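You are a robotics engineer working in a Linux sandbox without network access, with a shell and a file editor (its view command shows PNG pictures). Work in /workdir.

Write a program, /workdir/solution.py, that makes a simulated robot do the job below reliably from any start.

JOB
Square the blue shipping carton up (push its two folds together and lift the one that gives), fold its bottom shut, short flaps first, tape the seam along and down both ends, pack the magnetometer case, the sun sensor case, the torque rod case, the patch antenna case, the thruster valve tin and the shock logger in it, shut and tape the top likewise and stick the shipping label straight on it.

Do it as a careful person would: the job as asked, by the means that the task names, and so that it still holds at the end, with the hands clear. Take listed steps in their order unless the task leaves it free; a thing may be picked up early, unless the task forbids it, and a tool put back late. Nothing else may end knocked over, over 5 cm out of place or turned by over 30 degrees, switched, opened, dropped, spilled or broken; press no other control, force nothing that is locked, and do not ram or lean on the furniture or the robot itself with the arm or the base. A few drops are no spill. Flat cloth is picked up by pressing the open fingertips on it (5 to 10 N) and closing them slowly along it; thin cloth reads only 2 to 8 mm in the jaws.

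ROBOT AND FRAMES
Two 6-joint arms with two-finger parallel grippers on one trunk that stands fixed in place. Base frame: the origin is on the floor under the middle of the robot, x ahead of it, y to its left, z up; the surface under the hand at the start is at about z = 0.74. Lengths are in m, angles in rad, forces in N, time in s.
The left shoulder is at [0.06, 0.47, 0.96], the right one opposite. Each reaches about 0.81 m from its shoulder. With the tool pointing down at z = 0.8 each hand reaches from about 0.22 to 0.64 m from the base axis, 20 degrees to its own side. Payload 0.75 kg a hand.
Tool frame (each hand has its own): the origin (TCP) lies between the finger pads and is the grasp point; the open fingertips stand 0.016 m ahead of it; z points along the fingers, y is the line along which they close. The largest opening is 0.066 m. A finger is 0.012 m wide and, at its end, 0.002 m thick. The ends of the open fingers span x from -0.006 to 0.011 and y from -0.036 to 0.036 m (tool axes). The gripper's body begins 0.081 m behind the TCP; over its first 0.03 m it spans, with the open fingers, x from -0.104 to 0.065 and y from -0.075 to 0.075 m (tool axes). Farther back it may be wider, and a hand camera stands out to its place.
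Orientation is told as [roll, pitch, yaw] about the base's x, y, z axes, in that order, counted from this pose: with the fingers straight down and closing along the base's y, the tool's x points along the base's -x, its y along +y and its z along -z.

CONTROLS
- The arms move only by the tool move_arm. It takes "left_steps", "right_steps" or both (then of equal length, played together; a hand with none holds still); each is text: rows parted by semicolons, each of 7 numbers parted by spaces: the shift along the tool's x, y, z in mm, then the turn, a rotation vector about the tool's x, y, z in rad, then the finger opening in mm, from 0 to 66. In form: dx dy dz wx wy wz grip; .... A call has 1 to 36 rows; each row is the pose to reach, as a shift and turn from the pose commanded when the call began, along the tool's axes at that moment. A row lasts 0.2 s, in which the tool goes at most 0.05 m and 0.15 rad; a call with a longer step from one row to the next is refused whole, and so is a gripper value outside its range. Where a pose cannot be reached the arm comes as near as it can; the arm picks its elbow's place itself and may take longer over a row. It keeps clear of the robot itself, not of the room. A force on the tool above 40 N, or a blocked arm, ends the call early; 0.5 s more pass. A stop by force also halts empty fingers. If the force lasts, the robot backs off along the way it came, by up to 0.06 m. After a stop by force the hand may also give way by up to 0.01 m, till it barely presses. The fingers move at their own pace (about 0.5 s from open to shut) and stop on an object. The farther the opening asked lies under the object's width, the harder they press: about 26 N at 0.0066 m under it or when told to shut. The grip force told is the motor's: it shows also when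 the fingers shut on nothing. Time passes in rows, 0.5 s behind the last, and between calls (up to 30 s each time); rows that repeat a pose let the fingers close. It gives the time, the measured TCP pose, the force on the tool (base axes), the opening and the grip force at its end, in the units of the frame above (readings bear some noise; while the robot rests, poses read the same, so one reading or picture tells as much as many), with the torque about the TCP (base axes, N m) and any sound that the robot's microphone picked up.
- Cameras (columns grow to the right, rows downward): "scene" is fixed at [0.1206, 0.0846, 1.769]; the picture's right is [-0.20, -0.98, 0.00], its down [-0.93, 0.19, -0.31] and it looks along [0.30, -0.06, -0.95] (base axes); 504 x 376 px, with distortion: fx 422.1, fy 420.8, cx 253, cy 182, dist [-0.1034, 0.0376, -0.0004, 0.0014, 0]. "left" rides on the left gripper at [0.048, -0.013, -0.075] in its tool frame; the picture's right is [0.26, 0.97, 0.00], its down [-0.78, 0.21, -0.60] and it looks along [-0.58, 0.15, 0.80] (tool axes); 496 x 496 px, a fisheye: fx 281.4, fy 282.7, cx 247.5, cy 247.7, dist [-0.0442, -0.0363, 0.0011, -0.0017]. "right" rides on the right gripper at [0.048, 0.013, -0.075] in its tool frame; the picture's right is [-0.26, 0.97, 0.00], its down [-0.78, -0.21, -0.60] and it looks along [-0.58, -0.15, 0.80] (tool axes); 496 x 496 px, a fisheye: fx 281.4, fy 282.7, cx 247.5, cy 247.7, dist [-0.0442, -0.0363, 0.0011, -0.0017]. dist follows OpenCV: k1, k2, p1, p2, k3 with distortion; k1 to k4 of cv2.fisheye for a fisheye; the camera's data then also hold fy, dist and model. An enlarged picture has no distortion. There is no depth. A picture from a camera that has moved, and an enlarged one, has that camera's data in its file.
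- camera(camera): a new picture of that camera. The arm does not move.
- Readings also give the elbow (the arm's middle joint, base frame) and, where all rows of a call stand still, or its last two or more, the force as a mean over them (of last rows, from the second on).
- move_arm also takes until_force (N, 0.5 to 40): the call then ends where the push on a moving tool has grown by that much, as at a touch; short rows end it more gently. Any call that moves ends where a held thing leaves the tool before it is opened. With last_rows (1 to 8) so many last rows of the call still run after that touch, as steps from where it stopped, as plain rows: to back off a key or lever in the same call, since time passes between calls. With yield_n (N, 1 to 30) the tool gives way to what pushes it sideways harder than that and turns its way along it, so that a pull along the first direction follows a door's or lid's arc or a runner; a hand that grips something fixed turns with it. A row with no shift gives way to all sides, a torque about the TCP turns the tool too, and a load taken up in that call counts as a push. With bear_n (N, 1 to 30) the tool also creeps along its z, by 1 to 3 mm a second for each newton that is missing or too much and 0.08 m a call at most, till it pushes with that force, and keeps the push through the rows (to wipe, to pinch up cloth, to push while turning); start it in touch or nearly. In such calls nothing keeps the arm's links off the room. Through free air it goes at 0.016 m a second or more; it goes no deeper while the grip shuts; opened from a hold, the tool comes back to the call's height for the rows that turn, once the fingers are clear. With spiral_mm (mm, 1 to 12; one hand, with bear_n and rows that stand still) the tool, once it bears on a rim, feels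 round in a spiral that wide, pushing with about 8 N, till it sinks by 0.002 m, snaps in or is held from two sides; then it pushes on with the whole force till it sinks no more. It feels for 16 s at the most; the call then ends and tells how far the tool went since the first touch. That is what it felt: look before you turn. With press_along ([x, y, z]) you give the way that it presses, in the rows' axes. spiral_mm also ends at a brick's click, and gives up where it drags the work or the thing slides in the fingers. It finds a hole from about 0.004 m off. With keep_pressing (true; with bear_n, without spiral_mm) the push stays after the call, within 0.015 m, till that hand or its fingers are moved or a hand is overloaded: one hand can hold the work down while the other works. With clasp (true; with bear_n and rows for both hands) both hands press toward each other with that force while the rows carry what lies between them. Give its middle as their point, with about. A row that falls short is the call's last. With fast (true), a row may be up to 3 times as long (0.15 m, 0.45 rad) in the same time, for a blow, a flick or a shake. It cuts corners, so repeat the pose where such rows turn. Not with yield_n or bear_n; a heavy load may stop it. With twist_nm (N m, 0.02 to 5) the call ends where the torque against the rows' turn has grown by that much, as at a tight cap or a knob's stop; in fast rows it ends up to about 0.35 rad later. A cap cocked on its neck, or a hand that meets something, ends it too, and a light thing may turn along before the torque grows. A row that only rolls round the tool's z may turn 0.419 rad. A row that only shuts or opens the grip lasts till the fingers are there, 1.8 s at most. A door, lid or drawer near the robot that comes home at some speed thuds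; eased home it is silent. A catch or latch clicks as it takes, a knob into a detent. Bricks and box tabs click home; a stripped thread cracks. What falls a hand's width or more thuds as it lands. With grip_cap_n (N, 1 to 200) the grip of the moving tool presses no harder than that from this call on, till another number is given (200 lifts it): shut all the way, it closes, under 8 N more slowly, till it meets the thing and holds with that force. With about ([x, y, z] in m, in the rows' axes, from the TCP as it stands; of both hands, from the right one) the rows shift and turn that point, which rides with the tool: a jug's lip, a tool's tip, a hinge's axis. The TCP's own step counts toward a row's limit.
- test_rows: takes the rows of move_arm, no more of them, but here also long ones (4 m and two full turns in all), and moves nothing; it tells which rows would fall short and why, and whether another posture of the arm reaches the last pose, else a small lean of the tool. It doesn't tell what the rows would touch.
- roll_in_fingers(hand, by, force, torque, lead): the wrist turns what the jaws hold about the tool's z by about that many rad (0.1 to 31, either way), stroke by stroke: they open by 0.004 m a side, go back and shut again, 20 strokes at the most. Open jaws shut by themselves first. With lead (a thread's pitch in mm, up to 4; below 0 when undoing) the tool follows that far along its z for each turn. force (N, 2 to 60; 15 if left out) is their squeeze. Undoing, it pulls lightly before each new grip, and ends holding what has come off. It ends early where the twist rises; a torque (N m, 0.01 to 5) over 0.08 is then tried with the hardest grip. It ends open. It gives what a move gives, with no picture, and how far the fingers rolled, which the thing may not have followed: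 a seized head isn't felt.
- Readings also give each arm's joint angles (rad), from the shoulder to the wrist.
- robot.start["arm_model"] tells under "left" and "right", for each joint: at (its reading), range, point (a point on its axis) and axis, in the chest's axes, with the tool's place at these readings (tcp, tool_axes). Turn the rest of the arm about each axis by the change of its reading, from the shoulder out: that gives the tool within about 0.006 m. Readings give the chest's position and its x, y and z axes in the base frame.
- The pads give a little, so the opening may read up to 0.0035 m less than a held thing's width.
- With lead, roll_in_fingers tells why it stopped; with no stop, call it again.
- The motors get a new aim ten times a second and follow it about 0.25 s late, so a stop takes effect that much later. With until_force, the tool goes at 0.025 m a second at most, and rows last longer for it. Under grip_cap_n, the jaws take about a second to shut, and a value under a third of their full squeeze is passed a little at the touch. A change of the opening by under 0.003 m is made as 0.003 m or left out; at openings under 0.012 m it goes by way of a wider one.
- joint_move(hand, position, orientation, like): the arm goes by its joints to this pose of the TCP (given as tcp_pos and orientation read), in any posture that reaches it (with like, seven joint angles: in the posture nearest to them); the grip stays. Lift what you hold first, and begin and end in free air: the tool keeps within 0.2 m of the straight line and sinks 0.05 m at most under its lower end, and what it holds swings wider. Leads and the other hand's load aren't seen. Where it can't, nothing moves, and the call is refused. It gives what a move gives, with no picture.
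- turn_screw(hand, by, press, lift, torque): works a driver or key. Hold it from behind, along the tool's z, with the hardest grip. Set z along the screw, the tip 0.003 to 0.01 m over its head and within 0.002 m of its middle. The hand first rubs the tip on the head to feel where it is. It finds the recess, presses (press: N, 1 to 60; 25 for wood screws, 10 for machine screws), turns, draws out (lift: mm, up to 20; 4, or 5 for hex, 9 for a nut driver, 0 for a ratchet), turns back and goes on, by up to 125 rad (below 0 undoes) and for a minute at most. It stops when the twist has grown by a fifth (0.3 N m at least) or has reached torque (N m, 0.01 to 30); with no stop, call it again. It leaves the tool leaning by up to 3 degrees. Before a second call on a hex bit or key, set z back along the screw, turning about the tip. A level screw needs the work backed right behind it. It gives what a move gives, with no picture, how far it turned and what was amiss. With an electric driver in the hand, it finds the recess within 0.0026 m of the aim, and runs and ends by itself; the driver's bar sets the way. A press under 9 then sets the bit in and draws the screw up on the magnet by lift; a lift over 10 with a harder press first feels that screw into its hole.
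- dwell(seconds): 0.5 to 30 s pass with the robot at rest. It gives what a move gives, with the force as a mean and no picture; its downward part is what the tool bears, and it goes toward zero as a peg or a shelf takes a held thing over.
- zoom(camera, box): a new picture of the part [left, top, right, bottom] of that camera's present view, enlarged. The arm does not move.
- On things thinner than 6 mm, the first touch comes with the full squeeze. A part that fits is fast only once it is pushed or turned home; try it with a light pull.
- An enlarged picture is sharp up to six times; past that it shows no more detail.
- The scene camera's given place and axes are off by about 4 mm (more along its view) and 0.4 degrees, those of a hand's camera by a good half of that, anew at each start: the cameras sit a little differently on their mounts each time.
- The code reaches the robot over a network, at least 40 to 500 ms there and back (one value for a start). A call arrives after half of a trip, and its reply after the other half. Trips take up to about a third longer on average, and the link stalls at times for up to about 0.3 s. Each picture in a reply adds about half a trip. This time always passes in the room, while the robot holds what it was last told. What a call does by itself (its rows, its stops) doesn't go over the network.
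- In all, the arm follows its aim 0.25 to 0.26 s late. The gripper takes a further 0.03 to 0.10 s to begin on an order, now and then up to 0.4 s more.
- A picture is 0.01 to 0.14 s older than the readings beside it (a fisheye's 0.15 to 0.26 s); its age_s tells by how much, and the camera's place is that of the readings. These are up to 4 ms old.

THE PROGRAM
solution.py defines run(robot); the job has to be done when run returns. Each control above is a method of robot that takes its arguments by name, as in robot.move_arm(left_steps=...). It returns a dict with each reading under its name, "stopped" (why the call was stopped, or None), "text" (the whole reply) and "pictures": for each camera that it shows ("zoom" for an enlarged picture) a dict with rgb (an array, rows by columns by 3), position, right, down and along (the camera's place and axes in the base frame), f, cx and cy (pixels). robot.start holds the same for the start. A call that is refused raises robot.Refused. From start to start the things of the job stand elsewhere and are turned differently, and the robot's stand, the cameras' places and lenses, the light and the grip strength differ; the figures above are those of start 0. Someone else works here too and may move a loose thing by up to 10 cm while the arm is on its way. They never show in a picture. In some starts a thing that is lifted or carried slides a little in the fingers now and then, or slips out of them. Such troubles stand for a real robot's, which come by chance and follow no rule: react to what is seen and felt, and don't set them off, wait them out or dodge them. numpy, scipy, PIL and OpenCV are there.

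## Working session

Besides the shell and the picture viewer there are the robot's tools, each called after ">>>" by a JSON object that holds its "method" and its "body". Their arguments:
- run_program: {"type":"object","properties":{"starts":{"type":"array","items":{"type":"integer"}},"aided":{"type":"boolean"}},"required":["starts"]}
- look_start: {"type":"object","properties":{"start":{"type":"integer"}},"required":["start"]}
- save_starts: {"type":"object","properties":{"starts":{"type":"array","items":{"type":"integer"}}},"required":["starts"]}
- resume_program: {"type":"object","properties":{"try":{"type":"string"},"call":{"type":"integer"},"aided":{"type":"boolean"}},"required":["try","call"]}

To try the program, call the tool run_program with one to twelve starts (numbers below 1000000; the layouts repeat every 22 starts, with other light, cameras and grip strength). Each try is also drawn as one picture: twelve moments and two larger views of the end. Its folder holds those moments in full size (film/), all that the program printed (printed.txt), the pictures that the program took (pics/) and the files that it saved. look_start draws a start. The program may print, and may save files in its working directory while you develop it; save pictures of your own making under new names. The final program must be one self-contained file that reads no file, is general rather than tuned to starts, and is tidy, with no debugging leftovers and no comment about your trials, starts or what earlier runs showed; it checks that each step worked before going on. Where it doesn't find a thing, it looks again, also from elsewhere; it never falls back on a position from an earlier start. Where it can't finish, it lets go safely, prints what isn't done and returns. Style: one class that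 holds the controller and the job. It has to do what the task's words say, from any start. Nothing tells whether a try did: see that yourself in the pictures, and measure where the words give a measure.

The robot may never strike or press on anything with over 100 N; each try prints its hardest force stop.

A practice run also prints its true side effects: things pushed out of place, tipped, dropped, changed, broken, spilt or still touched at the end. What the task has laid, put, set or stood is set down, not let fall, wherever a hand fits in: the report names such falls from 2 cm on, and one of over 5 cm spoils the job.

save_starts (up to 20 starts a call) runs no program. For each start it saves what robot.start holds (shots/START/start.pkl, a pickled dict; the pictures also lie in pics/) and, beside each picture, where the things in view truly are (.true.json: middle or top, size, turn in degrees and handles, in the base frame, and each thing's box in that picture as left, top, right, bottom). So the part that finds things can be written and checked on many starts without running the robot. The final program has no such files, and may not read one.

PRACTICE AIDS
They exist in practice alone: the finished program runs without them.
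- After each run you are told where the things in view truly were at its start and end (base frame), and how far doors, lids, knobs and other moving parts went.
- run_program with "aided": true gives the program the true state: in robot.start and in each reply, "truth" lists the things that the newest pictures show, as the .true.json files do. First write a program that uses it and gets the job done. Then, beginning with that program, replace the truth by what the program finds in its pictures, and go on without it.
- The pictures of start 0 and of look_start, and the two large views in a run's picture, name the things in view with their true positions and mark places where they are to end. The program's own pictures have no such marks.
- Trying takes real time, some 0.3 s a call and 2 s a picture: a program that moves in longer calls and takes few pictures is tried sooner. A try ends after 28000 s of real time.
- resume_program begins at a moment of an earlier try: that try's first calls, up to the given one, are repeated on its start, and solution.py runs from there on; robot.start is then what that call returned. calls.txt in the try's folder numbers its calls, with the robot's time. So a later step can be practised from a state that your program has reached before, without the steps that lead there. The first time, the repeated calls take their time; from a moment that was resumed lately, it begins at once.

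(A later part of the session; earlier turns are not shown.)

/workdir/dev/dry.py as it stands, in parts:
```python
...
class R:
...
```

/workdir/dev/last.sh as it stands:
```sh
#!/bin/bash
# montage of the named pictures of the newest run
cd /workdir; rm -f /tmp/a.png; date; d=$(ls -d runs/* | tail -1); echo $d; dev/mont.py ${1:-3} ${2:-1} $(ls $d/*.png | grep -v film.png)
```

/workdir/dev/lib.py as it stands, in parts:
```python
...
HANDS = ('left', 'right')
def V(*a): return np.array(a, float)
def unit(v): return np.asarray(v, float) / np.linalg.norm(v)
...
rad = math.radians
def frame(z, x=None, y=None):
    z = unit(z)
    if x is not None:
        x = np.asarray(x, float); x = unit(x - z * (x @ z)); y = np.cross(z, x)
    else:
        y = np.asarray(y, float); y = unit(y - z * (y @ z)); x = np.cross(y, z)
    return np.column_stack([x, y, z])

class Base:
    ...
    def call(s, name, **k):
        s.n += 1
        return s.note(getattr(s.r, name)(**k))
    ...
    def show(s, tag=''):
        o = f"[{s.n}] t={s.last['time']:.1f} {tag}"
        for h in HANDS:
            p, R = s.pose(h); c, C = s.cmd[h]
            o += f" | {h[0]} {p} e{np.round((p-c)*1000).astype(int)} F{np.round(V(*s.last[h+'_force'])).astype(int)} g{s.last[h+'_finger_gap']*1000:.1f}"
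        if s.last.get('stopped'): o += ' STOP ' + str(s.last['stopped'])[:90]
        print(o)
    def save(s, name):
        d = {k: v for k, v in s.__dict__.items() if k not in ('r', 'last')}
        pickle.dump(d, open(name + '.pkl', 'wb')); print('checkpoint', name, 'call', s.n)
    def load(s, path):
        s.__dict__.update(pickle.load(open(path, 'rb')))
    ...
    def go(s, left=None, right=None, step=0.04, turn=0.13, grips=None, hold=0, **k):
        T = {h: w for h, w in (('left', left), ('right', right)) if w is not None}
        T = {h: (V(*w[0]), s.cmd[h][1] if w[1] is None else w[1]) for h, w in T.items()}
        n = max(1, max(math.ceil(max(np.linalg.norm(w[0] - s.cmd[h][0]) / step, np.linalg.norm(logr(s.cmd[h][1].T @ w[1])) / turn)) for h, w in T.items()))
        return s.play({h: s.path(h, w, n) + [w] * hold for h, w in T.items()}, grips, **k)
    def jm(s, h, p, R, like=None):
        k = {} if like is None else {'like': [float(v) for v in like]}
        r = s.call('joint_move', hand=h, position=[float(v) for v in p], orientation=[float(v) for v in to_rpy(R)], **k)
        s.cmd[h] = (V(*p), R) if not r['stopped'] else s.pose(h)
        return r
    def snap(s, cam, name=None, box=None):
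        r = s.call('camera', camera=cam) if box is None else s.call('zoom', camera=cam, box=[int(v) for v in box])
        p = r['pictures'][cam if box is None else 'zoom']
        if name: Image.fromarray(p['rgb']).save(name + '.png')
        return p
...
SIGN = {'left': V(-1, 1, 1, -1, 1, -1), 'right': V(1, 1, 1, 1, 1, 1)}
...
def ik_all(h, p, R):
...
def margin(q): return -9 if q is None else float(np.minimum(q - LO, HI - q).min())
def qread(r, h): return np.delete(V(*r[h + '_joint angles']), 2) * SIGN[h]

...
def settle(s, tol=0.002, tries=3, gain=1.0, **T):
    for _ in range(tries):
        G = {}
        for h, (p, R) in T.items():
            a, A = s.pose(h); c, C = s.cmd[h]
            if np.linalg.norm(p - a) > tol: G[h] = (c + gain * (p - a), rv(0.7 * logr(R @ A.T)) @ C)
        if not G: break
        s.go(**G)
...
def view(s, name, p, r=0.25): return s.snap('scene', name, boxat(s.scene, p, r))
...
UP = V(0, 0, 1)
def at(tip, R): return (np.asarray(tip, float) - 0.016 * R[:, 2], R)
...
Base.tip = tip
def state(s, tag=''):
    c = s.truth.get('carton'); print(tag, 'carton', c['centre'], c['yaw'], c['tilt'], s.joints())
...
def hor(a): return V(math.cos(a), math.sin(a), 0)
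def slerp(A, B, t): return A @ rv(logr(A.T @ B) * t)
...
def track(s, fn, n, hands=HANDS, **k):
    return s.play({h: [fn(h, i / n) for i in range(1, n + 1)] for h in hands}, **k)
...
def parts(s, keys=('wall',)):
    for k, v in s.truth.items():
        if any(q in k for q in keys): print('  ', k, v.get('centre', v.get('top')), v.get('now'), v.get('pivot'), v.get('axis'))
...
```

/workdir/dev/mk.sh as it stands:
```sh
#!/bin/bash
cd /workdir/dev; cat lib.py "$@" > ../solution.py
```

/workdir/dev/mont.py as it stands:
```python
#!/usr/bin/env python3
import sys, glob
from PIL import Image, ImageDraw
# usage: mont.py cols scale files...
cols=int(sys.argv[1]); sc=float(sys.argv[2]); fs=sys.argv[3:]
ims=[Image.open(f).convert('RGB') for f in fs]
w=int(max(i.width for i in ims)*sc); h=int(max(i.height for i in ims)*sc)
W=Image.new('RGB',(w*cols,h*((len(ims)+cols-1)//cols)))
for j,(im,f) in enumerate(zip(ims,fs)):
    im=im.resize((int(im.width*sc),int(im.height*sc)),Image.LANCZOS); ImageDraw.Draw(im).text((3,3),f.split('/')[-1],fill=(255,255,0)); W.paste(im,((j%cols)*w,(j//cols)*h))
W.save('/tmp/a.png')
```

>>> {"method": "run_program", "body": {"starts": [2]}}

```text
start 2: the program ran to its end; ended at 3 s after 7 calls; force stops 0; side effects: none; picture: runs/022_start2/film.png
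truly, at the start (base frame, m): blue shipping carton middle [0.418, 0.073, 0.742], turned -103.0 degrees; magnetometer case middle [0.372, 0.307, 0.754], turned 64.0 degrees; blue shipping carton inside top [0.374, 0.083, 0.828], turned -103.0 degrees; sun sensor case middle [0.615, 0.26, 0.753], turned -177.0 degrees; torque rod case middle [0.668, 0.43, 0.754], turned -19.0 degrees; patch antenna case middle [0.534, 0.288, 0.751], turned 175.0 degrees; thruster valve tin middle [0.454, 0.323, 0.756], turned -95.0 degrees; shock logger middle [0.411, 0.509, 0.75], turned -163.0 degrees; shipping label middle [0.696, -0.345, 0.815], turned -66.0 degrees; blue shipping carton back bottom flap middle [0.288, -0.072, 0.752], turned to 0.0 degrees (shut 90.0, open 0.0); blue shipping carton back wall middle [0.38, -0.093, 0.752], turned to 178.0 degrees (shut 90.0, open 0.0); blue shipping carton front bottom flap middle [0.326, 0.094, 0.742], turned to 0.0 degrees (shut 90.0, open 0.0); blue shipping carton left bottom flap middle [0.338, 0.127, 0.749], turned to 0.0 degrees (shut 90.0, open 0.0); blue shipping carton back top flap middle [0.471, -0.114, 0.752], turned to 0.0 degrees (shut 90.0, open 0.0); blue shipping carton left wall middle [0.426, 0.107, 0.749], turned to 2.0 degrees (shut 90.0, open 0.0); blue shipping carton front top flap middle [0.509, 0.052, 0.742], turned to 0.0 degrees (shut 90.0, open 0.0)
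truly, at the end (base frame, m): blue shipping carton middle [0.418, 0.073, 0.742], turned -103.0 degrees; magnetometer case middle [0.372, 0.307, 0.754], turned 64.0 degrees; blue shipping carton inside top [0.374, 0.083, 0.828], turned -103.0 degrees; sun sensor case middle [0.615, 0.26, 0.753], turned -177.0 degrees; torque rod case middle [0.668, 0.43, 0.754], turned -19.0 degrees; patch antenna case middle [0.534, 0.288, 0.751], turned 175.0 degrees; thruster valve tin middle [0.454, 0.323, 0.756], turned -95.0 degrees; shock logger middle [0.411, 0.509, 0.75], turned -163.0 degrees; shipping label middle [0.696, -0.345, 0.815], turned -66.0 degrees; blue shipping carton back bottom flap middle [0.288, -0.072, 0.752], turned to 0.0 degrees (shut 90.0, open 0.0); blue shipping carton back wall middle [0.38, -0.093, 0.752], turned to 178.0 degrees (shut 90.0, open 0.0); blue shipping carton back top flap middle [0.471, -0.114, 0.752], turned to 0.0 degrees (shut 90.0, open 0.0); blue shipping carton front bottom flap middle [0.326, 0.094, 0.742], turned to 0.0 degrees (shut 90.0, open 0.0); red tape gun middle [0.442, -0.338, 0.769], turned 5.0 degrees; blue shipping carton left bottom flap middle [0.338, 0.127, 0.749], turned to 0.0 degrees (shut 90.0, open 0.0); blue shipping carton left wall middle [0.426, 0.107, 0.749], turned to 2.0 degrees (shut 90.0, open 0.0)
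truly, parts that move: blue shipping carton back bottom flap turns from 90 (shut) to 0 (open) degrees: 0 at the start, 0 to 0 on the way, 0 at the end; blue shipping carton back wall turns from 90 (shut) to 0 (open) degrees: 178 at the start, 178 to 178 on the way, 178 at the end; blue shipping carton front bottom flap turns from 90 (shut) to 0 (open) degrees: 0 at the start, 0 to 0 on the way, 0 at the end; blue shipping carton left bottom flap turns from 90 (shut) to 0 (open) degrees: 0 at the start, 0 to 0 on the way, 0 at the end; blue shipping carton back top flap turns from 90 (shut) to 0 (open) degrees: 0 at the start, 0 to 0 on the way, 0 at the end; blue shipping carton left wall turns from 90 (shut) to 0 (open) degrees: 2 at the start, 2 to 2 on the way, 2 at the end; blue shipping carton front top flap turns from 90 (shut) to 0 (open) degrees: 0 at the start, 0 to 0 on the way, 0 at the end
0.0 right hand would fall short: row 7, 8, 9, 10, 11, 12, 13 (row 7: the arm would meet the robot's body; short by 0.004 m and 0.0 rad; no clear posture reaches the last pose from here)
0.12 right hand would fall short: row 7, 8, 9, 10, 11, 12, 13 (row 7: the arm would meet the robot's body; short by 0.004 m and 0.0 rad; no clear posture reaches the last pose from here)
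0.16 right hand would fall short: row 7, 8, 9, 10, 11, 12, 13 (row 7: the arm would meet the robot's body; short by 0.004 m and 0.0 rad; no clear posture reaches the last pose from here)
0.19 right hand would fall short: row 9, 10, 11, 12, 13 (row 9: the arm would meet the robot's body; short by 0.004 m and 0.0 rad; no clear posture reaches the last pose from here; it does with the tool turned by [0.0, 0.524, 0.0] rad about the base axes)
0.22 right hand would fall short: row 13 (row 13: the arm would meet the robot's body; short by 0.006 m and 0.0 rad; no clear posture reaches the last pose from here; it does with the tool turned by [-0.192, 0.192, 0.0] rad about the base axes)
right hand would fall short: row 3 (row 3: the arm is stretched; short by 0.016 m and 0.0 rad; no clear posture reaches the last pose from here; it does with the tool turned by [0.367, 0.367, 0.0] rad about the base axes)
```

```bash
cd /workdir/dev; cat > e7.py <<'E'
def run(robot):
    s = Base(robot); s.load('/workdir/runs/017_start2/c4.pkl')
    c=s.truth['carton']; a=rad(c['yaw']); ex=hor(a); et=np.cross(UP,ex)
    C=V(*c['centre']); C[2]=0.827; M0=np.column_stack([ex,et,UP])
    def W(C,M,back=0,be=15):
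        z=unit(V(-0.5,0.866,0)); n=V(0,0,1); R=frame(z*math.cos(rad(be))-n*math.sin(rad(be)),y=-n)
        return at(C+M@(V(0.013,-0.105,0.087)-R[:,2]*back),M@R)
    w=W(C,M0,0.07); print(ik_all('right',*w))
    s.go(right=(s.cmd['right'][0]+UP*0.1,None)); s.jm('right',w[0]+UP*0.08,w[1]); s.go(right=w,grips={'right':50}); s.settle(right=w); s.show(); print(qread(s.last,'right'))
    s.snap('right','a')
    off=s.cmd['right'][0]-w[0]; w=W(C,M0); s.go(right=(w[0]+off,w[1]),step=0.02); s.settle(right=w); s.go(right=s.cmd['right'],grips={'right':0},hold=3); s.show()
    s.view('b',C,0.25); s.state()
    C1=V(0.39,-0.02,0); ex1=V(0,-1,0); M1=np.column_stack([ex1,-UP,np.cross(ex1,-UP)])
    def P(t):
        c=C+(C1-C)*t; c[2]=0.74+0.087*math.cos(t*math.pi/2)+0.136*math.sin(t*math.pi/2)+0.04*min(1,t*5)
        return W(c,slerp(M0,M1,t))
    s.track(lambda h,t:P(t/2),12,['right']); s.show(); s.view('c',C,0.25); s.state()
    s.track(lambda h,t:P(0.5+t/2),12,['right']); s.show(); s.view('d',C,0.25); s.state()
    w=W(V(*C1[:2],0.876),M1,0,0); s.go(right=w,step=0.01,turn=0.05); s.show(); s.view('e',C,0.25); s.state()
    s.go(right=w,grips={'right':50},hold=3); s.go(right=W(V(*C1[:2],0.876),M1,0.1,0)); s.go(right=((0.3,-0.3,1.1),None)); s.view('f',C,0.25); s.state(); s.parts(('wall','flap'))
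    s.save('d1')
E
sed -i "s/def state(s, tag=''):/def state(s, tag=''):\n    c = s.truth.get('carton'); print(tag, 'carton', c['centre'], c['yaw'], c['tilt'], ' '.join(''.join(w[0] for w in k.split()) + f'={v:.0f}' for k, v in s.joints().items()))\ndef state_old(s, tag=''):/" lib.py
./mk.sh e7.py; ./dry.py 2 /workdir/runs/017_start2/c4.pkl 2>&1 | cut -c1-250| head -12
```

```text
[array([ 1.662,  0.434,  1.954, -1.486,  1.289,  0.788]), array([ 1.662,  0.434,  1.954,  1.656, -1.289, -2.354])]
[50] t=2.4  | l [0.487 0.29  0.965] e[0 0 0] F[ 0  0 -1] g66.0 | r [ 0.213 -0.042  0.936] e[0 0 0] F[0 0 0] g50.0
[ 1.662  0.434  1.954 -1.486  1.289  0.788]
[53] t=5.4  | l [0.487 0.29  0.965] e[0 0 0] F[ 0  0 -1] g66.0 | r [ 0.279 -0.027  0.918] e[0 0 0] F[0 0 0] g0.0
 carton [0.398, -0.042, 0.742] -107.0 0 lw=135 rw=85 bw=95 ltf=0 rbf=-0 lbf=0 bbf=0 btf=0 rtf=0 fbf=0 ftf=1
[55] t=8.5  | l [0.487 0.29  0.965] e[0 0 0] F[ 0  0 -1] g66.0 | r [ 0.373 -0.04   1.087] e[0 0 0] F[0 0 0] g0.0
 carton [0.398, -0.042, 0.742] -107.0 0 lw=135 rw=85 bw=95 ltf=0 rbf=-0 lbf=0 bbf=0 btf=0 rtf=0 fbf=0 ftf=1
Traceback (most recent call last):
  File "/workdir/dev/./dry.py", line 39, in <module>
    os.makedirs('/tmp/dry',exist_ok=True); os.chdir('/tmp/dry'); r=R(); M['run'](r); print('dry ok',r.t)
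                                                                        ~~~~~~~~^^^
  File "/workdir/solution.py", line 223, in run
```

```bash
cd /workdir/dev; sed -i 's/V(-0.5,0.866,0)/V(-0.64,0.766,0)/; s/C1=V(0.39,-0.02,0)/C1=V(0.38,-0.03,0)/' e7.py; ./mk.sh e7.py; ./dry.py 2 /workdir/runs/017_start2/c4.pkl 2>&1 | cut -c1-150| tail -3
```

```text
   carton front top flap [0.488, -0.07, 0.742] 0.7 [0.447, -0.057, 0.742] [-0.3, -0.95, 0.0]
checkpoint d1 call 64
dry ok 18.400000000000002
```

>>> {"method": "resume_program", "body": {"try": "017_start2", "call": 47, "aided": true}}

```text
start 2: the program crashed; ended at 100 s after 8 calls; force stops 0; side effects: ship carton back bottom is still touched; picture: runs/023_start2/film.png
truly, at the start (base frame, m): blue shipping carton middle [0.418, 0.073, 0.742], turned -103.0 degrees; magnetometer case middle [0.372, 0.307, 0.754], turned 64.0 degrees; blue shipping carton inside top [0.374, 0.083, 0.828], turned -103.0 degrees; sun sensor case middle [0.615, 0.26, 0.753], turned -177.0 degrees; torque rod case middle [0.668, 0.43, 0.754], turned -19.0 degrees; patch antenna case middle [0.534, 0.288, 0.751], turned 175.0 degrees; thruster valve tin middle [0.454, 0.323, 0.756], turned -95.0 degrees; shock logger middle [0.411, 0.509, 0.75], turned -163.0 degrees; shipping label middle [0.696, -0.345, 0.815], turned -66.0 degrees; blue shipping carton back bottom flap middle [0.288, -0.072, 0.752], turned to 0.0 degrees (shut 90.0, open 0.0); blue shipping carton back wall middle [0.38, -0.093, 0.752], turned to 178.0 degrees (shut 90.0, open 0.0); blue shipping carton front bottom flap middle [0.326, 0.094, 0.742], turned to 0.0 degrees (shut 90.0, open 0.0); blue shipping carton left bottom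 flap middle [0.338, 0.127, 0.749], turned to 0.0 degrees (shut 90.0, open 0.0); blue shipping carton back top flap middle [0.471, -0.114, 0.752], turned to 0.0 degrees (shut 90.0, open 0.0); blue shipping carton left wall middle [0.426, 0.107, 0.749], turned to 2.0 degrees (shut 90.0, open 0.0); blue shipping carton front top flap middle [0.509, 0.052, 0.742], turned to 0.0 degrees (shut 90.0, open 0.0)
truly, at the end (base frame, m): blue shipping carton middle [0.4, -0.042, 0.742], turned -106.0 degrees; magnetometer case middle [0.372, 0.307, 0.754], turned 64.0 degrees; blue shipping carton inside top [0.357, -0.029, 0.829], turned -106.0 degrees; sun sensor case middle [0.615, 0.26, 0.753], turned -177.0 degrees; torque rod case middle [0.668, 0.43, 0.754], turned -19.0 degrees; patch antenna case middle [0.534, 0.288, 0.751], turned 175.0 degrees; thruster valve tin middle [0.454, 0.323, 0.756], turned -95.0 degrees; shock logger middle [0.411, 0.509, 0.75], turned -163.0 degrees; shipping label middle [0.696, -0.345, 0.815], turned -66.0 degrees; blue shipping carton back bottom flap middle [0.309, -0.021, 0.92], turned to -6.3 degrees (shut 90.0, open 0.0); blue shipping carton back wall middle [0.398, -0.048, 0.916], turned to 92.3 degrees (shut 90.0, open 0.0); blue shipping carton right bottom flap middle [0.278, -0.136, 0.829], turned to -0.0 degrees (shut 90.0, open 0.0); blue shipping carton left bottom flap middle [0.348, 0.097, 0.829], turned to 0.0 degrees (shut 90.0, open 0.0); blue shipping carton front bottom flap middle [0.31, -0.015, 0.742], turned to 0.2 degrees (shut 90.0, open 0.0); blue shipping carton right wall middle [0.365, -0.162, 0.829], turned to 87.7 degrees (shut 90.0, open 0.0); blue shipping carton left wall middle [0.434, 0.072,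 0.829], turned to 87.7 degrees (shut 90.0, open 0.0)
truly, parts that move: blue shipping carton back bottom flap turns from 90 (shut) to 0 (open) degrees: 0 at the start, -6.3 to 0.2 on the way, -6.3 at the end; blue shipping carton back wall turns from 90 (shut) to 0 (open) degrees: 178 at the start, 92.3 to 178 on the way, 92.3 at the end; blue shipping carton front bottom flap turns from 90 (shut) to 0 (open) degrees: 0 at the start, 0 to 0.2 on the way, 0.2 at the end; blue shipping carton left bottom flap turns from 90 (shut) to 0 (open) degrees: 0 at the start, 0 to 0 on the way, 0 at the end; blue shipping carton back top flap turns from 90 (shut) to 0 (open) degrees: 0 at the start, 0 to 0 on the way, 0 at the end; blue shipping carton left wall turns from 90 (shut) to 0 (open) degrees: 2 at the start, 2 to 87.7 on the way, 87.7 at the end; blue shipping carton front top flap turns from 90 (shut) to 0 (open) degrees: 0 at the start, 0 to 0.7 on the way, 0.7 at the end; blue shipping carton right wall turns from 90 (shut) to 0 (open) degrees: 85.4 at the start, 85.4 to 87.7 on the way, 87.7 at the end
[array([ 1.631,  0.332,  2.145, -1.673,  1.157,  0.882]), array([ 1.631,  0.332,  2.145,  1.469, -1.157, -2.259])]
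[50] t=95.2  | l [0.484 0.292 0.961] e[-3  2 -4] F[ 1  0 -1] g0.0 | r [ 0.217 -0.055  0.936] e[0 1 0] F[0 1 2] g50.0
[ 1.632  0.333  2.138  1.478 -1.154 -2.267]
[54] t=99.7  | l [0.484 0.291 0.961] e[-3  2 -3] F[2 0 0] g0.0 | r [ 0.284 -0.025  0.928] e[2 1 6] F[ 0 -2  9] g7.3
 carton [0.4, -0.042, 0.742] -106.0 0 lw=88 rw=88 bw=92 ltf=0 rbf=-0 lbf=0 bbf=-6 btf=0 rtf=0 fbf=0 ftf=1
Traceback (most recent call last):
  File "solution.py", line 222, in run
    s.track(lambda h,t:P(t/2),12,['right']); s.show(); s.view('c',C,0.25); s.state()
    ~~~~~~~^^^^^^^^^^^^^^^^^^^^^^^^^^^^^^^^
  File "solution.py", line 200, in track
    return s.play({h: [fn(h, i / n) for i in range(1, n + 1)] for h in hands}, **k)
           ~~~~~~^^^^^^^^^^^^^^^^^^^^^^^^^^^^^^^^^^^^^^^^^^^^^^^^^^^^^^^^^^^^^^^^^^
  File "solution.py", line 65, in play
    if margin(q) < 0.02: raise RuntimeError(f'out of reach {h} {w[0]} {q}')
                         ^^^^^^^^^^^^^^^^^^^^^^^^^^^^^^^^^^^^^^^^^^^^^^^^^^
RuntimeError: out of reach right [ 0.318 -0.039  1.042] [ 1.24   0.067  1.856  2.079 -0.642 -3.08 ]
```

```bash
cd /workdir; dev/last.sh 3 0.8
```

```text
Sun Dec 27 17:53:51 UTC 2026
runs/023_start2
```

View /tmp/a.png

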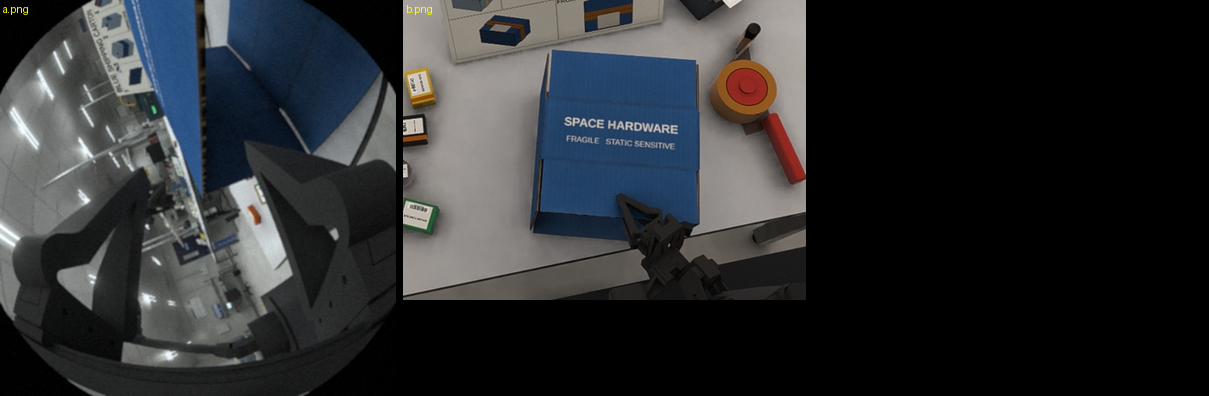

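```bash
cd /workdir/dev; python3 - <<'E'
s=open('lib.py').read()
s=s.replace("""    def jm(s, h, p, R, like=None):
        k = {} if like is None else {'like': [float(v) for v in like]}
""","""    def jm(s, h, p, R, branch=None):
        Q = ik_all(h, p, R)
        q = Q[branch] if branch is not None else min(Q, key=lambda q: abs(q[3]) + 10 * (margin(q) < 0.05))
        k = {'like': [float(v) for v in np.insert(q * SIGN[h], 2, 0)]}
""")
open('lib.py','w').write(s)
E
sed -i "s/s.jm('right',w\[0\]+UP\*0.08,w\[1\])/s.jm('right',w[0]+UP*0.08,w[1],0)/" e7.py; ./mk.sh e7.py; ./dry.py 2 /workdir/runs/017_start2/c4.pkl 2>&1 | cut -c1-150| tail -1
```

```text
dry ok 18.400000000000002
```

>>> {"method": "resume_program", "body": {"try": "017_start2", "call": 47, "aided": true}}

```text
start 2: the program ran to its end; ended at 117 s after 18 calls; force stops 0; side effects: none; picture: runs/024_start2/film.png
truly, at the start (base frame, m): blue shipping carton middle [0.418, 0.073, 0.742], turned -103.0 degrees; magnetometer case middle [0.372, 0.307, 0.754], turned 64.0 degrees; blue shipping carton inside top [0.374, 0.083, 0.828], turned -103.0 degrees; sun sensor case middle [0.615, 0.26, 0.753], turned -177.0 degrees; torque rod case middle [0.668, 0.43, 0.754], turned -19.0 degrees; patch antenna case middle [0.534, 0.288, 0.751], turned 175.0 degrees; thruster valve tin middle [0.454, 0.323, 0.756], turned -95.0 degrees; shock logger middle [0.411, 0.509, 0.75], turned -163.0 degrees; shipping label middle [0.696, -0.345, 0.815], turned -66.0 degrees; blue shipping carton back bottom flap middle [0.288, -0.072, 0.752], turned to 0.0 degrees (shut 90.0, open 0.0); blue shipping carton back wall middle [0.38, -0.093, 0.752], turned to 178.0 degrees (shut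 90.0, open 0.0); blue shipping carton front bottom flap middle [0.326, 0.094, 0.742], turned to 0.0 degrees (shut 90.0, open 0.0); blue shipping carton left bottom flap middle [0.338, 0.127, 0.749], turned to 0.0 degrees (shut 90.0, open 0.0); blue shipping carton back top flap middle [0.471, -0.114, 0.752], turned to 0.0 degrees (shut 90.0, open 0.0); blue shipping carton left wall middle [0.426, 0.107, 0.749], turned to 2.0 degrees (shut 90.0, open 0.0); blue shipping carton front top flap middle [0.509, 0.052, 0.742], turned to 0.0 degrees (shut 90.0, open 0.0)
truly, at the end (base frame, m): blue shipping carton middle [0.272, -0.024, 0.876], turned -85.0 degrees; magnetometer case middle [0.372, 0.307, 0.754], turned 64.0 degrees; blue shipping carton inside top [0.359, -0.016, 0.921], turned -85.0 degrees; sun sensor case middle [0.615, 0.26, 0.753], turned -177.0 degrees; torque rod case middle [0.668, 0.43, 0.754], turned -19.0 degrees; patch antenna case middle [0.534, 0.288, 0.751], turned 175.0 degrees; thruster valve tin middle [0.454, 0.323, 0.756], turned -95.0 degrees; shock logger middle [0.411, 0.509, 0.75], turned -163.0 degrees; shipping label middle [0.696, -0.345, 0.815], turned -66.0 degrees; blue shipping carton right bottom flap middle [0.369, -0.156, 0.966], turned to -0.0 degrees (shut 90.0, open 0.0); blue shipping carton left bottom flap middle [0.348, 0.087, 0.966], turned to 0.0 degrees (shut 90.0, open 0.0); blue shipping carton left wall middle [0.348, 0.087, 0.876], turned to 77.6 degrees (shut 90.0, open 0.0); blue shipping carton right wall middle [0.369, -0.156, 0.876], turned to 77.6 degrees (shut 90.0, open 0.0); blue shipping carton front bottom flap middle [0.273, -0.024, 0.97], turned to 0.2 degrees (shut 90.0, open 0.0); blue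 shipping carton left top flap middle [0.348, 0.087, 0.787], turned to 0.0 degrees (shut 90.0, open 0.0); blue shipping carton back bottom flap middle [0.446, -0.045, 0.97], turned to -1.3 degrees (shut 90.0, open 0.0)
truly, parts that move: blue shipping carton back bottom flap turns from 90 (shut) to 0 (open) degrees: 0 at the start, -8.3 to 3.6 on the way, -1.3 at the end; blue shipping carton back wall turns from 90 (shut) to 0 (open) degrees: 178 at the start, 94.6 to 178 on the way, 102.4 at the end; blue shipping carton front bottom flap turns from 90 (shut) to 0 (open) degrees: 0 at the start, 0 to 0.2 on the way, 0.2 at the end; blue shipping carton left bottom flap turns from 90 (shut) to 0 (open) degrees: 0 at the start, 0 to 0 on the way, 0 at the end; blue shipping carton back top flap turns from 90 (shut) to 0 (open) degrees: 0 at the start, 0 to 2.7 on the way, 1.4 at the end; blue shipping carton left wall turns from 90 (shut) to 0 (open) degrees: 2 at the start, 2 to 85.4 on the way, 77.6 at the end; blue shipping carton front top flap turns from 90 (shut) to 0 (open) degrees: 0 at the start, 0 to 0.7 on the way, 0.7 at the end; blue shipping carton right wall turns from 90 (shut) to 0 (open) degrees: 85.4 at the start, 77.2 to 85.4 on the way, 77.6 at the end
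[array([ 1.631,  0.332,  2.145, -1.673,  1.157,  0.882]), array([ 1.631,  0.332,  2.145,  1.469, -1.157, -2.259])]
[50] t=95.9  | l [0.484 0.292 0.961] e[-3  2 -4] F[ 1  0 -1] g0.0 | r [ 0.217 -0.056  0.936] e[0 0 0] F[0 1 2] g50.0
[ 1.63   0.33   2.138 -1.658  1.15   0.873]
[54] t=100.6  | l [0.484 0.291 0.961] e[-3  2 -3] F[2 0 0] g0.0 | r [ 0.282 -0.026  0.922] e[0 0 1] F[-1 -1  4] g3.6
 carton [0.402, -0.035, 0.743] -105.0 0 lw=85 rw=85 bw=95 ltf=0 rbf=-0 lbf=0 bbf=-8 btf=0 rtf=0 fbf=0 ftf=1
[56] t=104.2  | l [0.484 0.291 0.962] e[-3  2 -3] F[ 0  0 -1] g0.0 | r [ 0.366 -0.049  1.076] e[ -3  -2 -10] F[-4 -5 -4] g2.5
 carton [0.285, -0.034, 0.879] -90.0 58 lw=77 rw=77 bw=103 ltf=0 rbf=-0 lbf=0 bbf=-2 btf=0 rtf=0 fbf=0 ftf=1
[58] t=107.6  | l [0.484 0.291 0.962] e[-3  2 -3] F[0 0 0] g0.0 | r [ 0.47  -0.054  1.022] e[ -1  -1 -11] F[-10  -6  -5] g2.5
 carton [0.274, -0.037, 0.941] -81.0 100 lw=77 rw=77 bw=103 ltf=0 rbf=-0 lbf=0 bbf=-3 btf=0 rtf=0 fbf=0 ftf=1
[60] t=109.8  | l [0.484 0.291 0.962] e[-3  2 -3] F[ 0  0 -1] g0.0 | r [ 0.469 -0.053  0.99 ] e[ 2  0 -4] F[ 7  3 11] g2.7
 carton [0.287, -0.018, 0.898] -87.0 98 lw=77 rw=77 bw=103 ltf=0 rbf=-0 lbf=0 bbf=4 btf=0 rtf=0 fbf=0 ftf=1
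 carton [0.272, -0.024, 0.876] -85.0 90 lw=78 rw=78 bw=102 ltf=0 rbf=-0 lbf=0 bbf=-1 btf=1 rtf=0 fbf=0 ftf=1
   carton left wall [0.348, 0.087, 0.876] 77.6 [0.432, 0.075, 0.876] [0.0, 0.0, 1.0]
   carton right wall [0.369, -0.156, 0.876] 77.6 [0.285, -0.143, 0.876] [0.0, 0.0, 1.0]
   carton back wall [0.445, -0.045, 0.876] 102.4 [0.453, -0.164, 0.876] [0.0, 0.0, 1.0]
   carton left top flap [0.348, 0.087, 0.787] 0.0 [0.348, 0.087, 0.83] [-0.99, 0.13, 0.0]
   carton right bottom flap [0.369, -0.156, 0.966] -0.0 [0.369, -0.156, 0.923] [-0.99, 0.13, 0.0]
   carton left bottom flap [0.348, 0.087, 0.966] 0.0 [0.348, 0.087, 0.923] [0.99, -0.13, 0.0]
   carton back bottom flap [0.446, -0.045, 0.97] -1.3 [0.445, -0.045, 0.927] [0.09, -1.0, 0.0]
   carton back top flap [0.444, -0.045, 0.783] 1.4 [0.445, -0.045, 0.826] [-0.09, 1.0, 0.0]
   carton right top flap [0.446, -0.191, 0.828] 0.5 [0.405, -0.179, 0.828] [-0.02, -0.08, 1.0]
   carton front bottom flap [0.273, -0.024, 0.97] 0.2 [0.272, -0.024, 0.927] [-0.09, 1.0, 0.0]
   carton front top flap [0.488, -0.07, 0.742] 0.7 [0.447, -0.057, 0.742] [-0.3, -0.95, 0.0]
checkpoint d1 call 65
```

```bash
cd /workdir; dev/last.sh 3 0.8
```

```text
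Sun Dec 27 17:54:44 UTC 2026
runs/024_start2
```

View /tmp/a.png

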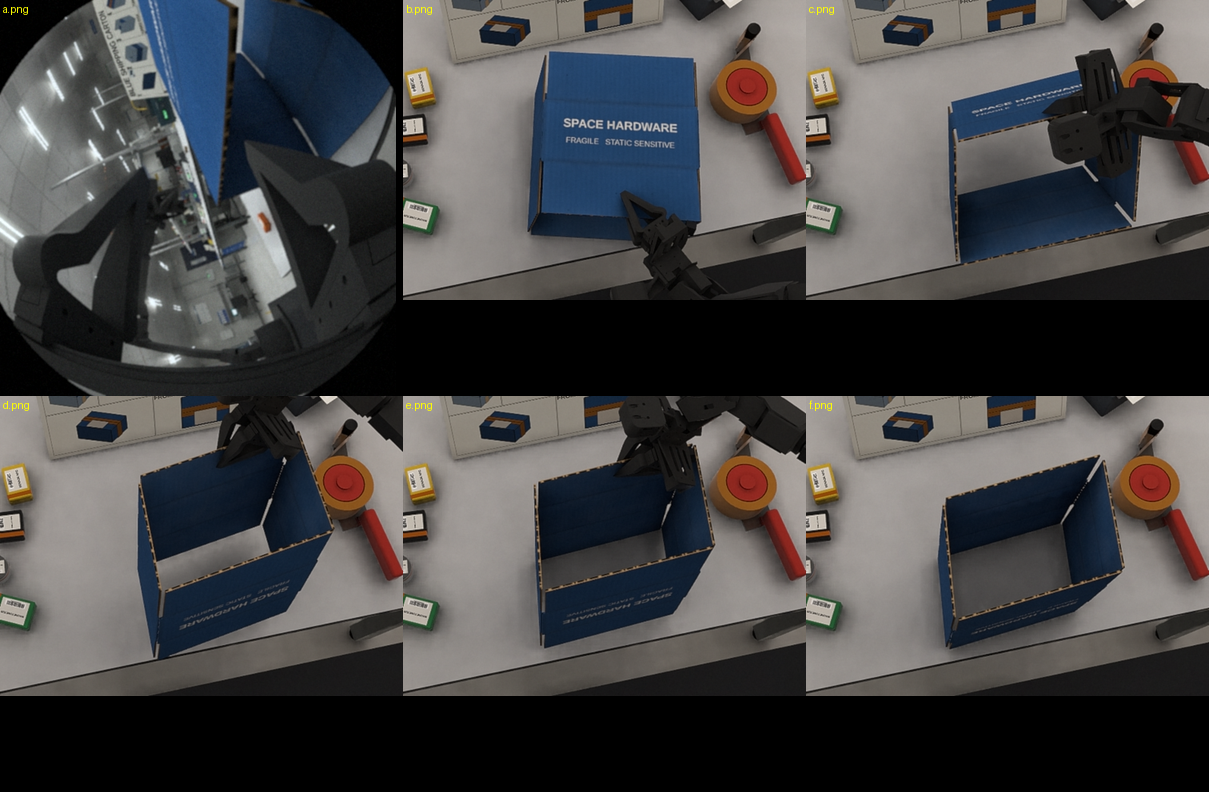

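```bash
cd /workdir/dev; cat > e9.py <<'E'
def run(robot):
    s = Base(robot); s.load('/workdir/runs/024_start2/d1.pkl')
    H={h:V(*s.truth[f'carton {h} bottom flap']['pivot']) for h in HANDS}; C=(H['left']+H['right'])/2
    ex=unit(H['right']-H['left']); n={'left':ex,'right':-ex}
    def W(h,phi,r,out=0):
        t=rad(np.interp(phi,[0,60,135],[45,35,24])); f=rad(phi); R=frame(n[h]*math.sin(t)-UP*math.cos(t),x=n[h])
        d=n[h]*math.sin(f)+UP*math.cos(f); m=-n[h]*math.cos(f)+UP*math.sin(f)
        return at(H[h]+d*r+m*(0.004+out),R)
    for h in HANDS:
        w=W(h,0,0.06,0.05); s.jm(h,w[0]+UP*0.03,w[1]); print(qread(s.last,h))
    w={h:W(h,0,0.06,0.025) for h in HANDS}; s.go(**w,grips={'left':0,'right':0}); s.settle(**w)
    off={h:s.cmd[h][0]-w[h][0] for h in HANDS}; print(off)
    def A(a,b,r0,r1,out=0):
        def f(h,t): p,R=W(h,a+(b-a)*t,r0+(r1-r0)*t,out); return p+off[h]*0.5,R
        s.track(f,max(2,int(abs(b-a)/5)))
    def rep(name=None): s.view(name,C,0.2); s.state(f"{s.last['time']:.0f}")
    A(0,45,0.06,0.06); s.show(); rep('a'); A(45,90,0.06,0.055); s.show(); rep('b')
    A(90,10,0.055,0.06); rep(); A(10,110,0.06,0.045); s.show(); rep('c')
    A(110,140,0.045,0.04); s.show(); rep('d'); s.call('dwell',seconds=15); rep()
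    A(140,30,0.04,0.06); s.show(); rep('e'); s.call('dwell',seconds=10); rep(); s.save('d2')
E
./mk.sh e9.py; ./dry.py 2 /workdir/runs/024_start2/d1.pkl 2>&1 | cut -c1-150| tail -3
```

```text
46 carton [0.272, -0.024, 0.876] -85.0 90 lw=78 rw=78 bw=102 ltf=0 rbf=-0 lbf=0 bbf=-1 btf=1 rtf=0 fbf=0 ftf=1
checkpoint d2 call 84
dry ok 46.5
```

>>> {"method": "resume_program", "body": {"try": "024_start2", "call": 65, "aided": true}}

```text
start 2: the program ran to its end; ended at 175 s after 22 calls; force stops 0; side effects: ship carton left bottom is still touched; ship carton back bottom is still touched; picture: runs/025_start2/film.png
truly, at the start (base frame, m): blue shipping carton middle [0.418, 0.073, 0.742], turned -103.0 degrees; magnetometer case middle [0.372, 0.307, 0.754], turned 64.0 degrees; blue shipping carton inside top [0.374, 0.083, 0.828], turned -103.0 degrees; sun sensor case middle [0.615, 0.26, 0.753], turned -177.0 degrees; torque rod case middle [0.668, 0.43, 0.754], turned -19.0 degrees; patch antenna case middle [0.534, 0.288, 0.751], turned 175.0 degrees; thruster valve tin middle [0.454, 0.323, 0.756], turned -95.0 degrees; shock logger middle [0.411, 0.509, 0.75], turned -163.0 degrees; shipping label middle [0.696, -0.345, 0.815], turned -66.0 degrees; blue shipping carton back bottom flap middle [0.288, -0.072, 0.752], turned to 0.0 degrees (shut 90.0, open 0.0); blue shipping carton back wall middle [0.38, -0.093, 0.752], turned to 178.0 degrees (shut 90.0, open 0.0); blue shipping carton front bottom flap middle [0.326, 0.094, 0.742], turned to 0.0 degrees (shut 90.0, open 0.0); blue shipping carton left bottom flap middle [0.338, 0.127, 0.749], turned to 0.0 degrees (shut 90.0, open 0.0); blue shipping carton back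 top flap middle [0.471, -0.114, 0.752], turned to 0.0 degrees (shut 90.0, open 0.0); blue shipping carton left wall middle [0.426, 0.107, 0.749], turned to 2.0 degrees (shut 90.0, open 0.0); blue shipping carton front top flap middle [0.509, 0.052, 0.742], turned to 0.0 degrees (shut 90.0, open 0.0)
truly, at the end (base frame, m): blue shipping carton middle [0.318, -0.077, 0.887], turned -24.0 degrees; magnetometer case middle [0.372, 0.307, 0.754], turned 64.0 degrees; blue shipping carton inside top [0.356, -0.002, 0.936], turned -24.0 degrees; sun sensor case middle [0.615, 0.26, 0.753], turned -177.0 degrees; torque rod case middle [0.668, 0.43, 0.754], turned -19.0 degrees; patch antenna case middle [0.534, 0.288, 0.751], turned 175.0 degrees; thruster valve tin middle [0.454, 0.323, 0.756], turned -95.0 degrees; shock logger middle [0.411, 0.509, 0.75], turned -163.0 degrees; shipping label middle [0.696, -0.345, 0.815], turned -66.0 degrees; blue shipping carton front bottom flap middle [0.324, -0.085, 0.98], turned to 0.5 degrees (shut 90.0, open 0.0); blue shipping carton left bottom flap middle [0.284, 0.015, 0.988], turned to 0.3 degrees (shut 90.0, open 0.0); blue shipping carton left wall middle [0.279, 0.023, 0.899], turned to 58.3 degrees (shut 90.0, open 0.0); blue shipping carton back bottom flap middle [0.466, 0.015, 0.98], turned to -1.0 degrees (shut 90.0, open 0.0); blue shipping carton right bottom flap middle [0.504, -0.085, 0.965], turned to 1.2 degrees (shut 90.0, open 0.0); blue shipping carton back wall middle [0.46, 0.023, 0.887], turned to 121.7 degrees (shut 90.0, open 0.0); blue shipping carton right wall middle [0.499, -0.077, 0.875], turned to 58.3 degrees (shut 90.0, open 0.0)
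truly, parts that move: blue shipping carton back bottom flap turns from 90 (shut) to 0 (open) degrees: 0 at the start, -8.3 to 3.6 on the way, -1 at the end; blue shipping carton back wall turns from 90 (shut) to 0 (open) degrees: 178 at the start, 94.6 to 178 on the way, 121.7 at the end; blue shipping carton front bottom flap turns from 90 (shut) to 0 (open) degrees: 0 at the start, -1.5 to 0.9 on the way, 0.5 at the end; blue shipping carton left bottom flap turns from 90 (shut) to 0 (open) degrees: 0 at the start, 0 to 4 on the way, 0.3 at the end; blue shipping carton back top flap turns from 90 (shut) to 0 (open) degrees: 0 at the start, 0 to 2.7 on the way, 1.4 at the end; blue shipping carton left wall turns from 90 (shut) to 0 (open) degrees: 2 at the start, 2 to 85.4 on the way, 58.3 at the end; blue shipping carton front top flap turns from 90 (shut) to 0 (open) degrees: 0 at the start, 0 to 0 on the way, 0 at the end; blue shipping carton right wall turns from 90 (shut) to 0 (open) degrees: 85.4 at the start, 30.8 to 85.4 on the way, 58.3 at the end
[-0.578 -0.035  1.969 -0.81   0.874 -1.808]
[0.318 0.002 1.902 0.831 1.189 1.494]
{'left': array([0.   , 0.001, 0.008]), 'right': array([-0.   ,  0.001,  0.008])}
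[72] t=128.4  | l [0.35  0.063 0.976] e[-1  5 -9] F[-4  5 -1] g0.0 | r [ 0.364 -0.13   0.978] e[-2 -4 -6] F[-4 -5  0] g0.0
128 carton [0.276, -0.021, 0.876] -50.0 90 lw=41 rw=41 bw=139 ltf=0 rbf=4 lbf=4 bbf=-1 btf=1 rtf=0 fbf=-2 ftf=1
[74] t=131.3  | l [0.352 0.044 0.942] e[ 0  3 -2] F[-2  4  2] g0.0 | r [ 0.364 -0.112  0.94 ] e[ 0 -4 -4] F[-3 -5  3] g0.0
131 carton [0.275, -0.019, 0.876] -42.0 90 lw=31 rw=31 bw=149 ltf=0 rbf=2 lbf=2 bbf=-1 btf=1 rtf=0 fbf=-2 ftf=1
136 carton [0.282, -0.045, 0.878] -41.0 88 lw=58 rw=58 bw=122 ltf=0 rbf=1 lbf=1 bbf=-1 btf=1 rtf=0 fbf=-1 ftf=1
[78] t=140.5  | l [0.35  0.053 0.931] e[-1  1  1] F[-4  7  6] g0.0 | r [ 0.365 -0.121  0.928] e[ 0 -2 -2] F[-2 -3  4] g0.0
140 carton [0.293, -0.063, 0.876] -29.0 90 lw=43 rw=43 bw=137 ltf=0 rbf=1 lbf=1 bbf=-1 btf=1 rtf=0 fbf=1 ftf=1
[80] t=142.7  | l [0.35  0.056 0.929] e[  0 -10  16] F[ 0 -4 17] g0.0 | r [ 0.368 -0.125  0.924] e[ 1  8 11] F[ 2  5 17] g0.0
143 carton [0.293, -0.061, 0.876] -29.0 90 lw=43 rw=43 bw=137 ltf=0 rbf=1 lbf=1 bbf=-1 btf=1 rtf=0 fbf=-0 ftf=1
159 carton [0.294, -0.062, 0.877] -29.0 90 lw=47 rw=47 bw=133 ltf=0 rbf=1 lbf=1 bbf=-1 btf=1 rtf=0 fbf=0 ftf=1
[84] t=163.9  | l [0.35  0.072 0.976] e[  0   0 -17] F[ 4 -4  0] g0.0 | r [ 0.368 -0.138  0.976] e[  0   1 -17] F[5 4 0] g0.0
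164 carton [0.317, -0.076, 0.887] -24.0 87 lw=58 rw=58 bw=122 ltf=0 rbf=1 lbf=0 bbf=-1 btf=1 rtf=0 fbf=0 ftf=1
175 carton [0.318, -0.077, 0.887] -24.0 87 lw=58 rw=58 bw=122 ltf=0 rbf=1 lbf=0 bbf=-1 btf=1 rtf=0 fbf=0 ftf=1
checkpoint d2 call 87
```

```bash
cd /workdir; dev/last.sh 3 0.8
```

```text
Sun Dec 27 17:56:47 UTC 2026
runs/025_start2
```

View /tmp/a.png

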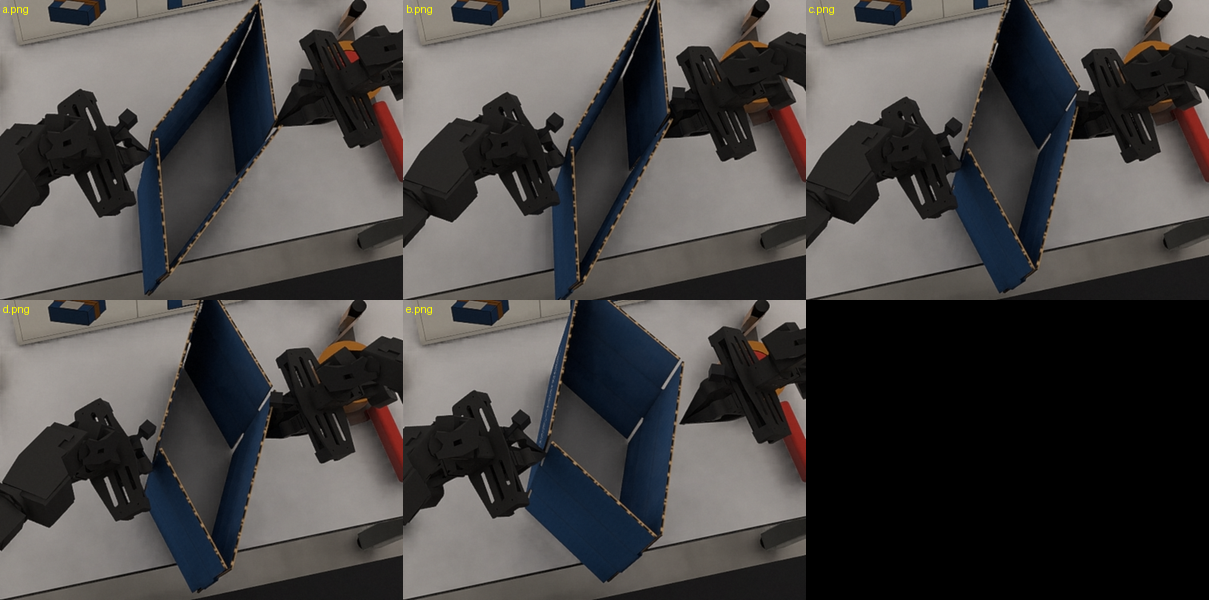

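```bash
cd /workdir/dev; cat > e9.py <<'E'
def run(robot):
    s = Base(robot); s.load('/workdir/runs/024_start2/d1.pkl')
    Fp=V(*s.truth['carton front bottom flap']['pivot']); ex=hor(rad(s.truth['carton']['yaw'])); eb=np.cross(UP,ex)
    C=Fp+eb*0.087; C[2]=0.923
    H={'right':C+ex*0.122,'left':C-ex*0.122}; n={'left':ex,'right':-ex}
    def W(h,phi,r,out=0):
        t=rad(np.interp(phi,[0,60,135],[45,35,24])); f=rad(phi); R=frame(n[h]*math.sin(t)-UP*math.cos(t),x=n[h])
        d=n[h]*math.sin(f)+UP*math.cos(f); m=-n[h]*math.cos(f)+UP*math.sin(f)
        return at(H[h]+d*r+m*(0.004+out),R)
    R=frame(-UP+ex*0.3,x=ex); L=at(Fp-ex*0.04+UP*0.045,R)
    s.jm('left',L[0]+UP*0.08,R); s.go(left=(L[0]+UP*0.05,R),grips={'left':50}); s.settle(left=(L[0]+UP*0.05,R)); s.go(left=(s.cmd['left'][0]-UP*0.05,R)); s.go(left=s.cmd['left'],grips={'left':0},hold=3)
    h='right'; w=W(h,0,0.065,0.08); s.jm(h,w[0]+UP*0.03,w[1])
    w=W(h,0,0.065,0.05); s.go(right=w,grips={'right':30}); s.settle(right=w); off=s.cmd[h][0]-w[0]
    def A(a,b,r0,r1,out=0):
        def f(h,t): p,R=W(h,a+(b-a)*t,r0+(r1-r0)*t,out); return p+off*0.5,R
        s.track(f,max(2,int(abs(b-a)/5)),['right'])
    def rep(name=None): s.view(name,C,0.2); s.state(f"{s.last['time']:.0f}")
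    s.go(right=W(h,0,0.065),step=0.01); rep()
    A(0,20,0.065,0.065); s.show(); rep('a'); A(20,50,0.065,0.065); s.show(); rep('b'); A(50,90,0.065,0.055); s.show(); rep('c')
    A(90,10,0.055,0.06); rep('d'); A(10,110,0.06,0.045); s.show(); rep()
    A(110,140,0.045,0.04); s.show(); rep('e'); s.call('dwell',seconds=15); rep()
    A(140,30,0.04,0.06); s.show(); rep('f'); s.call('dwell',seconds=10); rep(); s.save('d2')
E
./mk.sh e9.py; ./dry.py 2 /workdir/runs/024_start2/d1.pkl 2>&1 | cut -c1-150| tail -3
```

```text
53 carton [0.272, -0.024, 0.876] -85.0 90 lw=78 rw=78 bw=102 ltf=0 rbf=-0 lbf=0 bbf=-1 btf=1 rtf=0 fbf=0 ftf=1
checkpoint d2 call 91
dry ok 52.800000000000004
```

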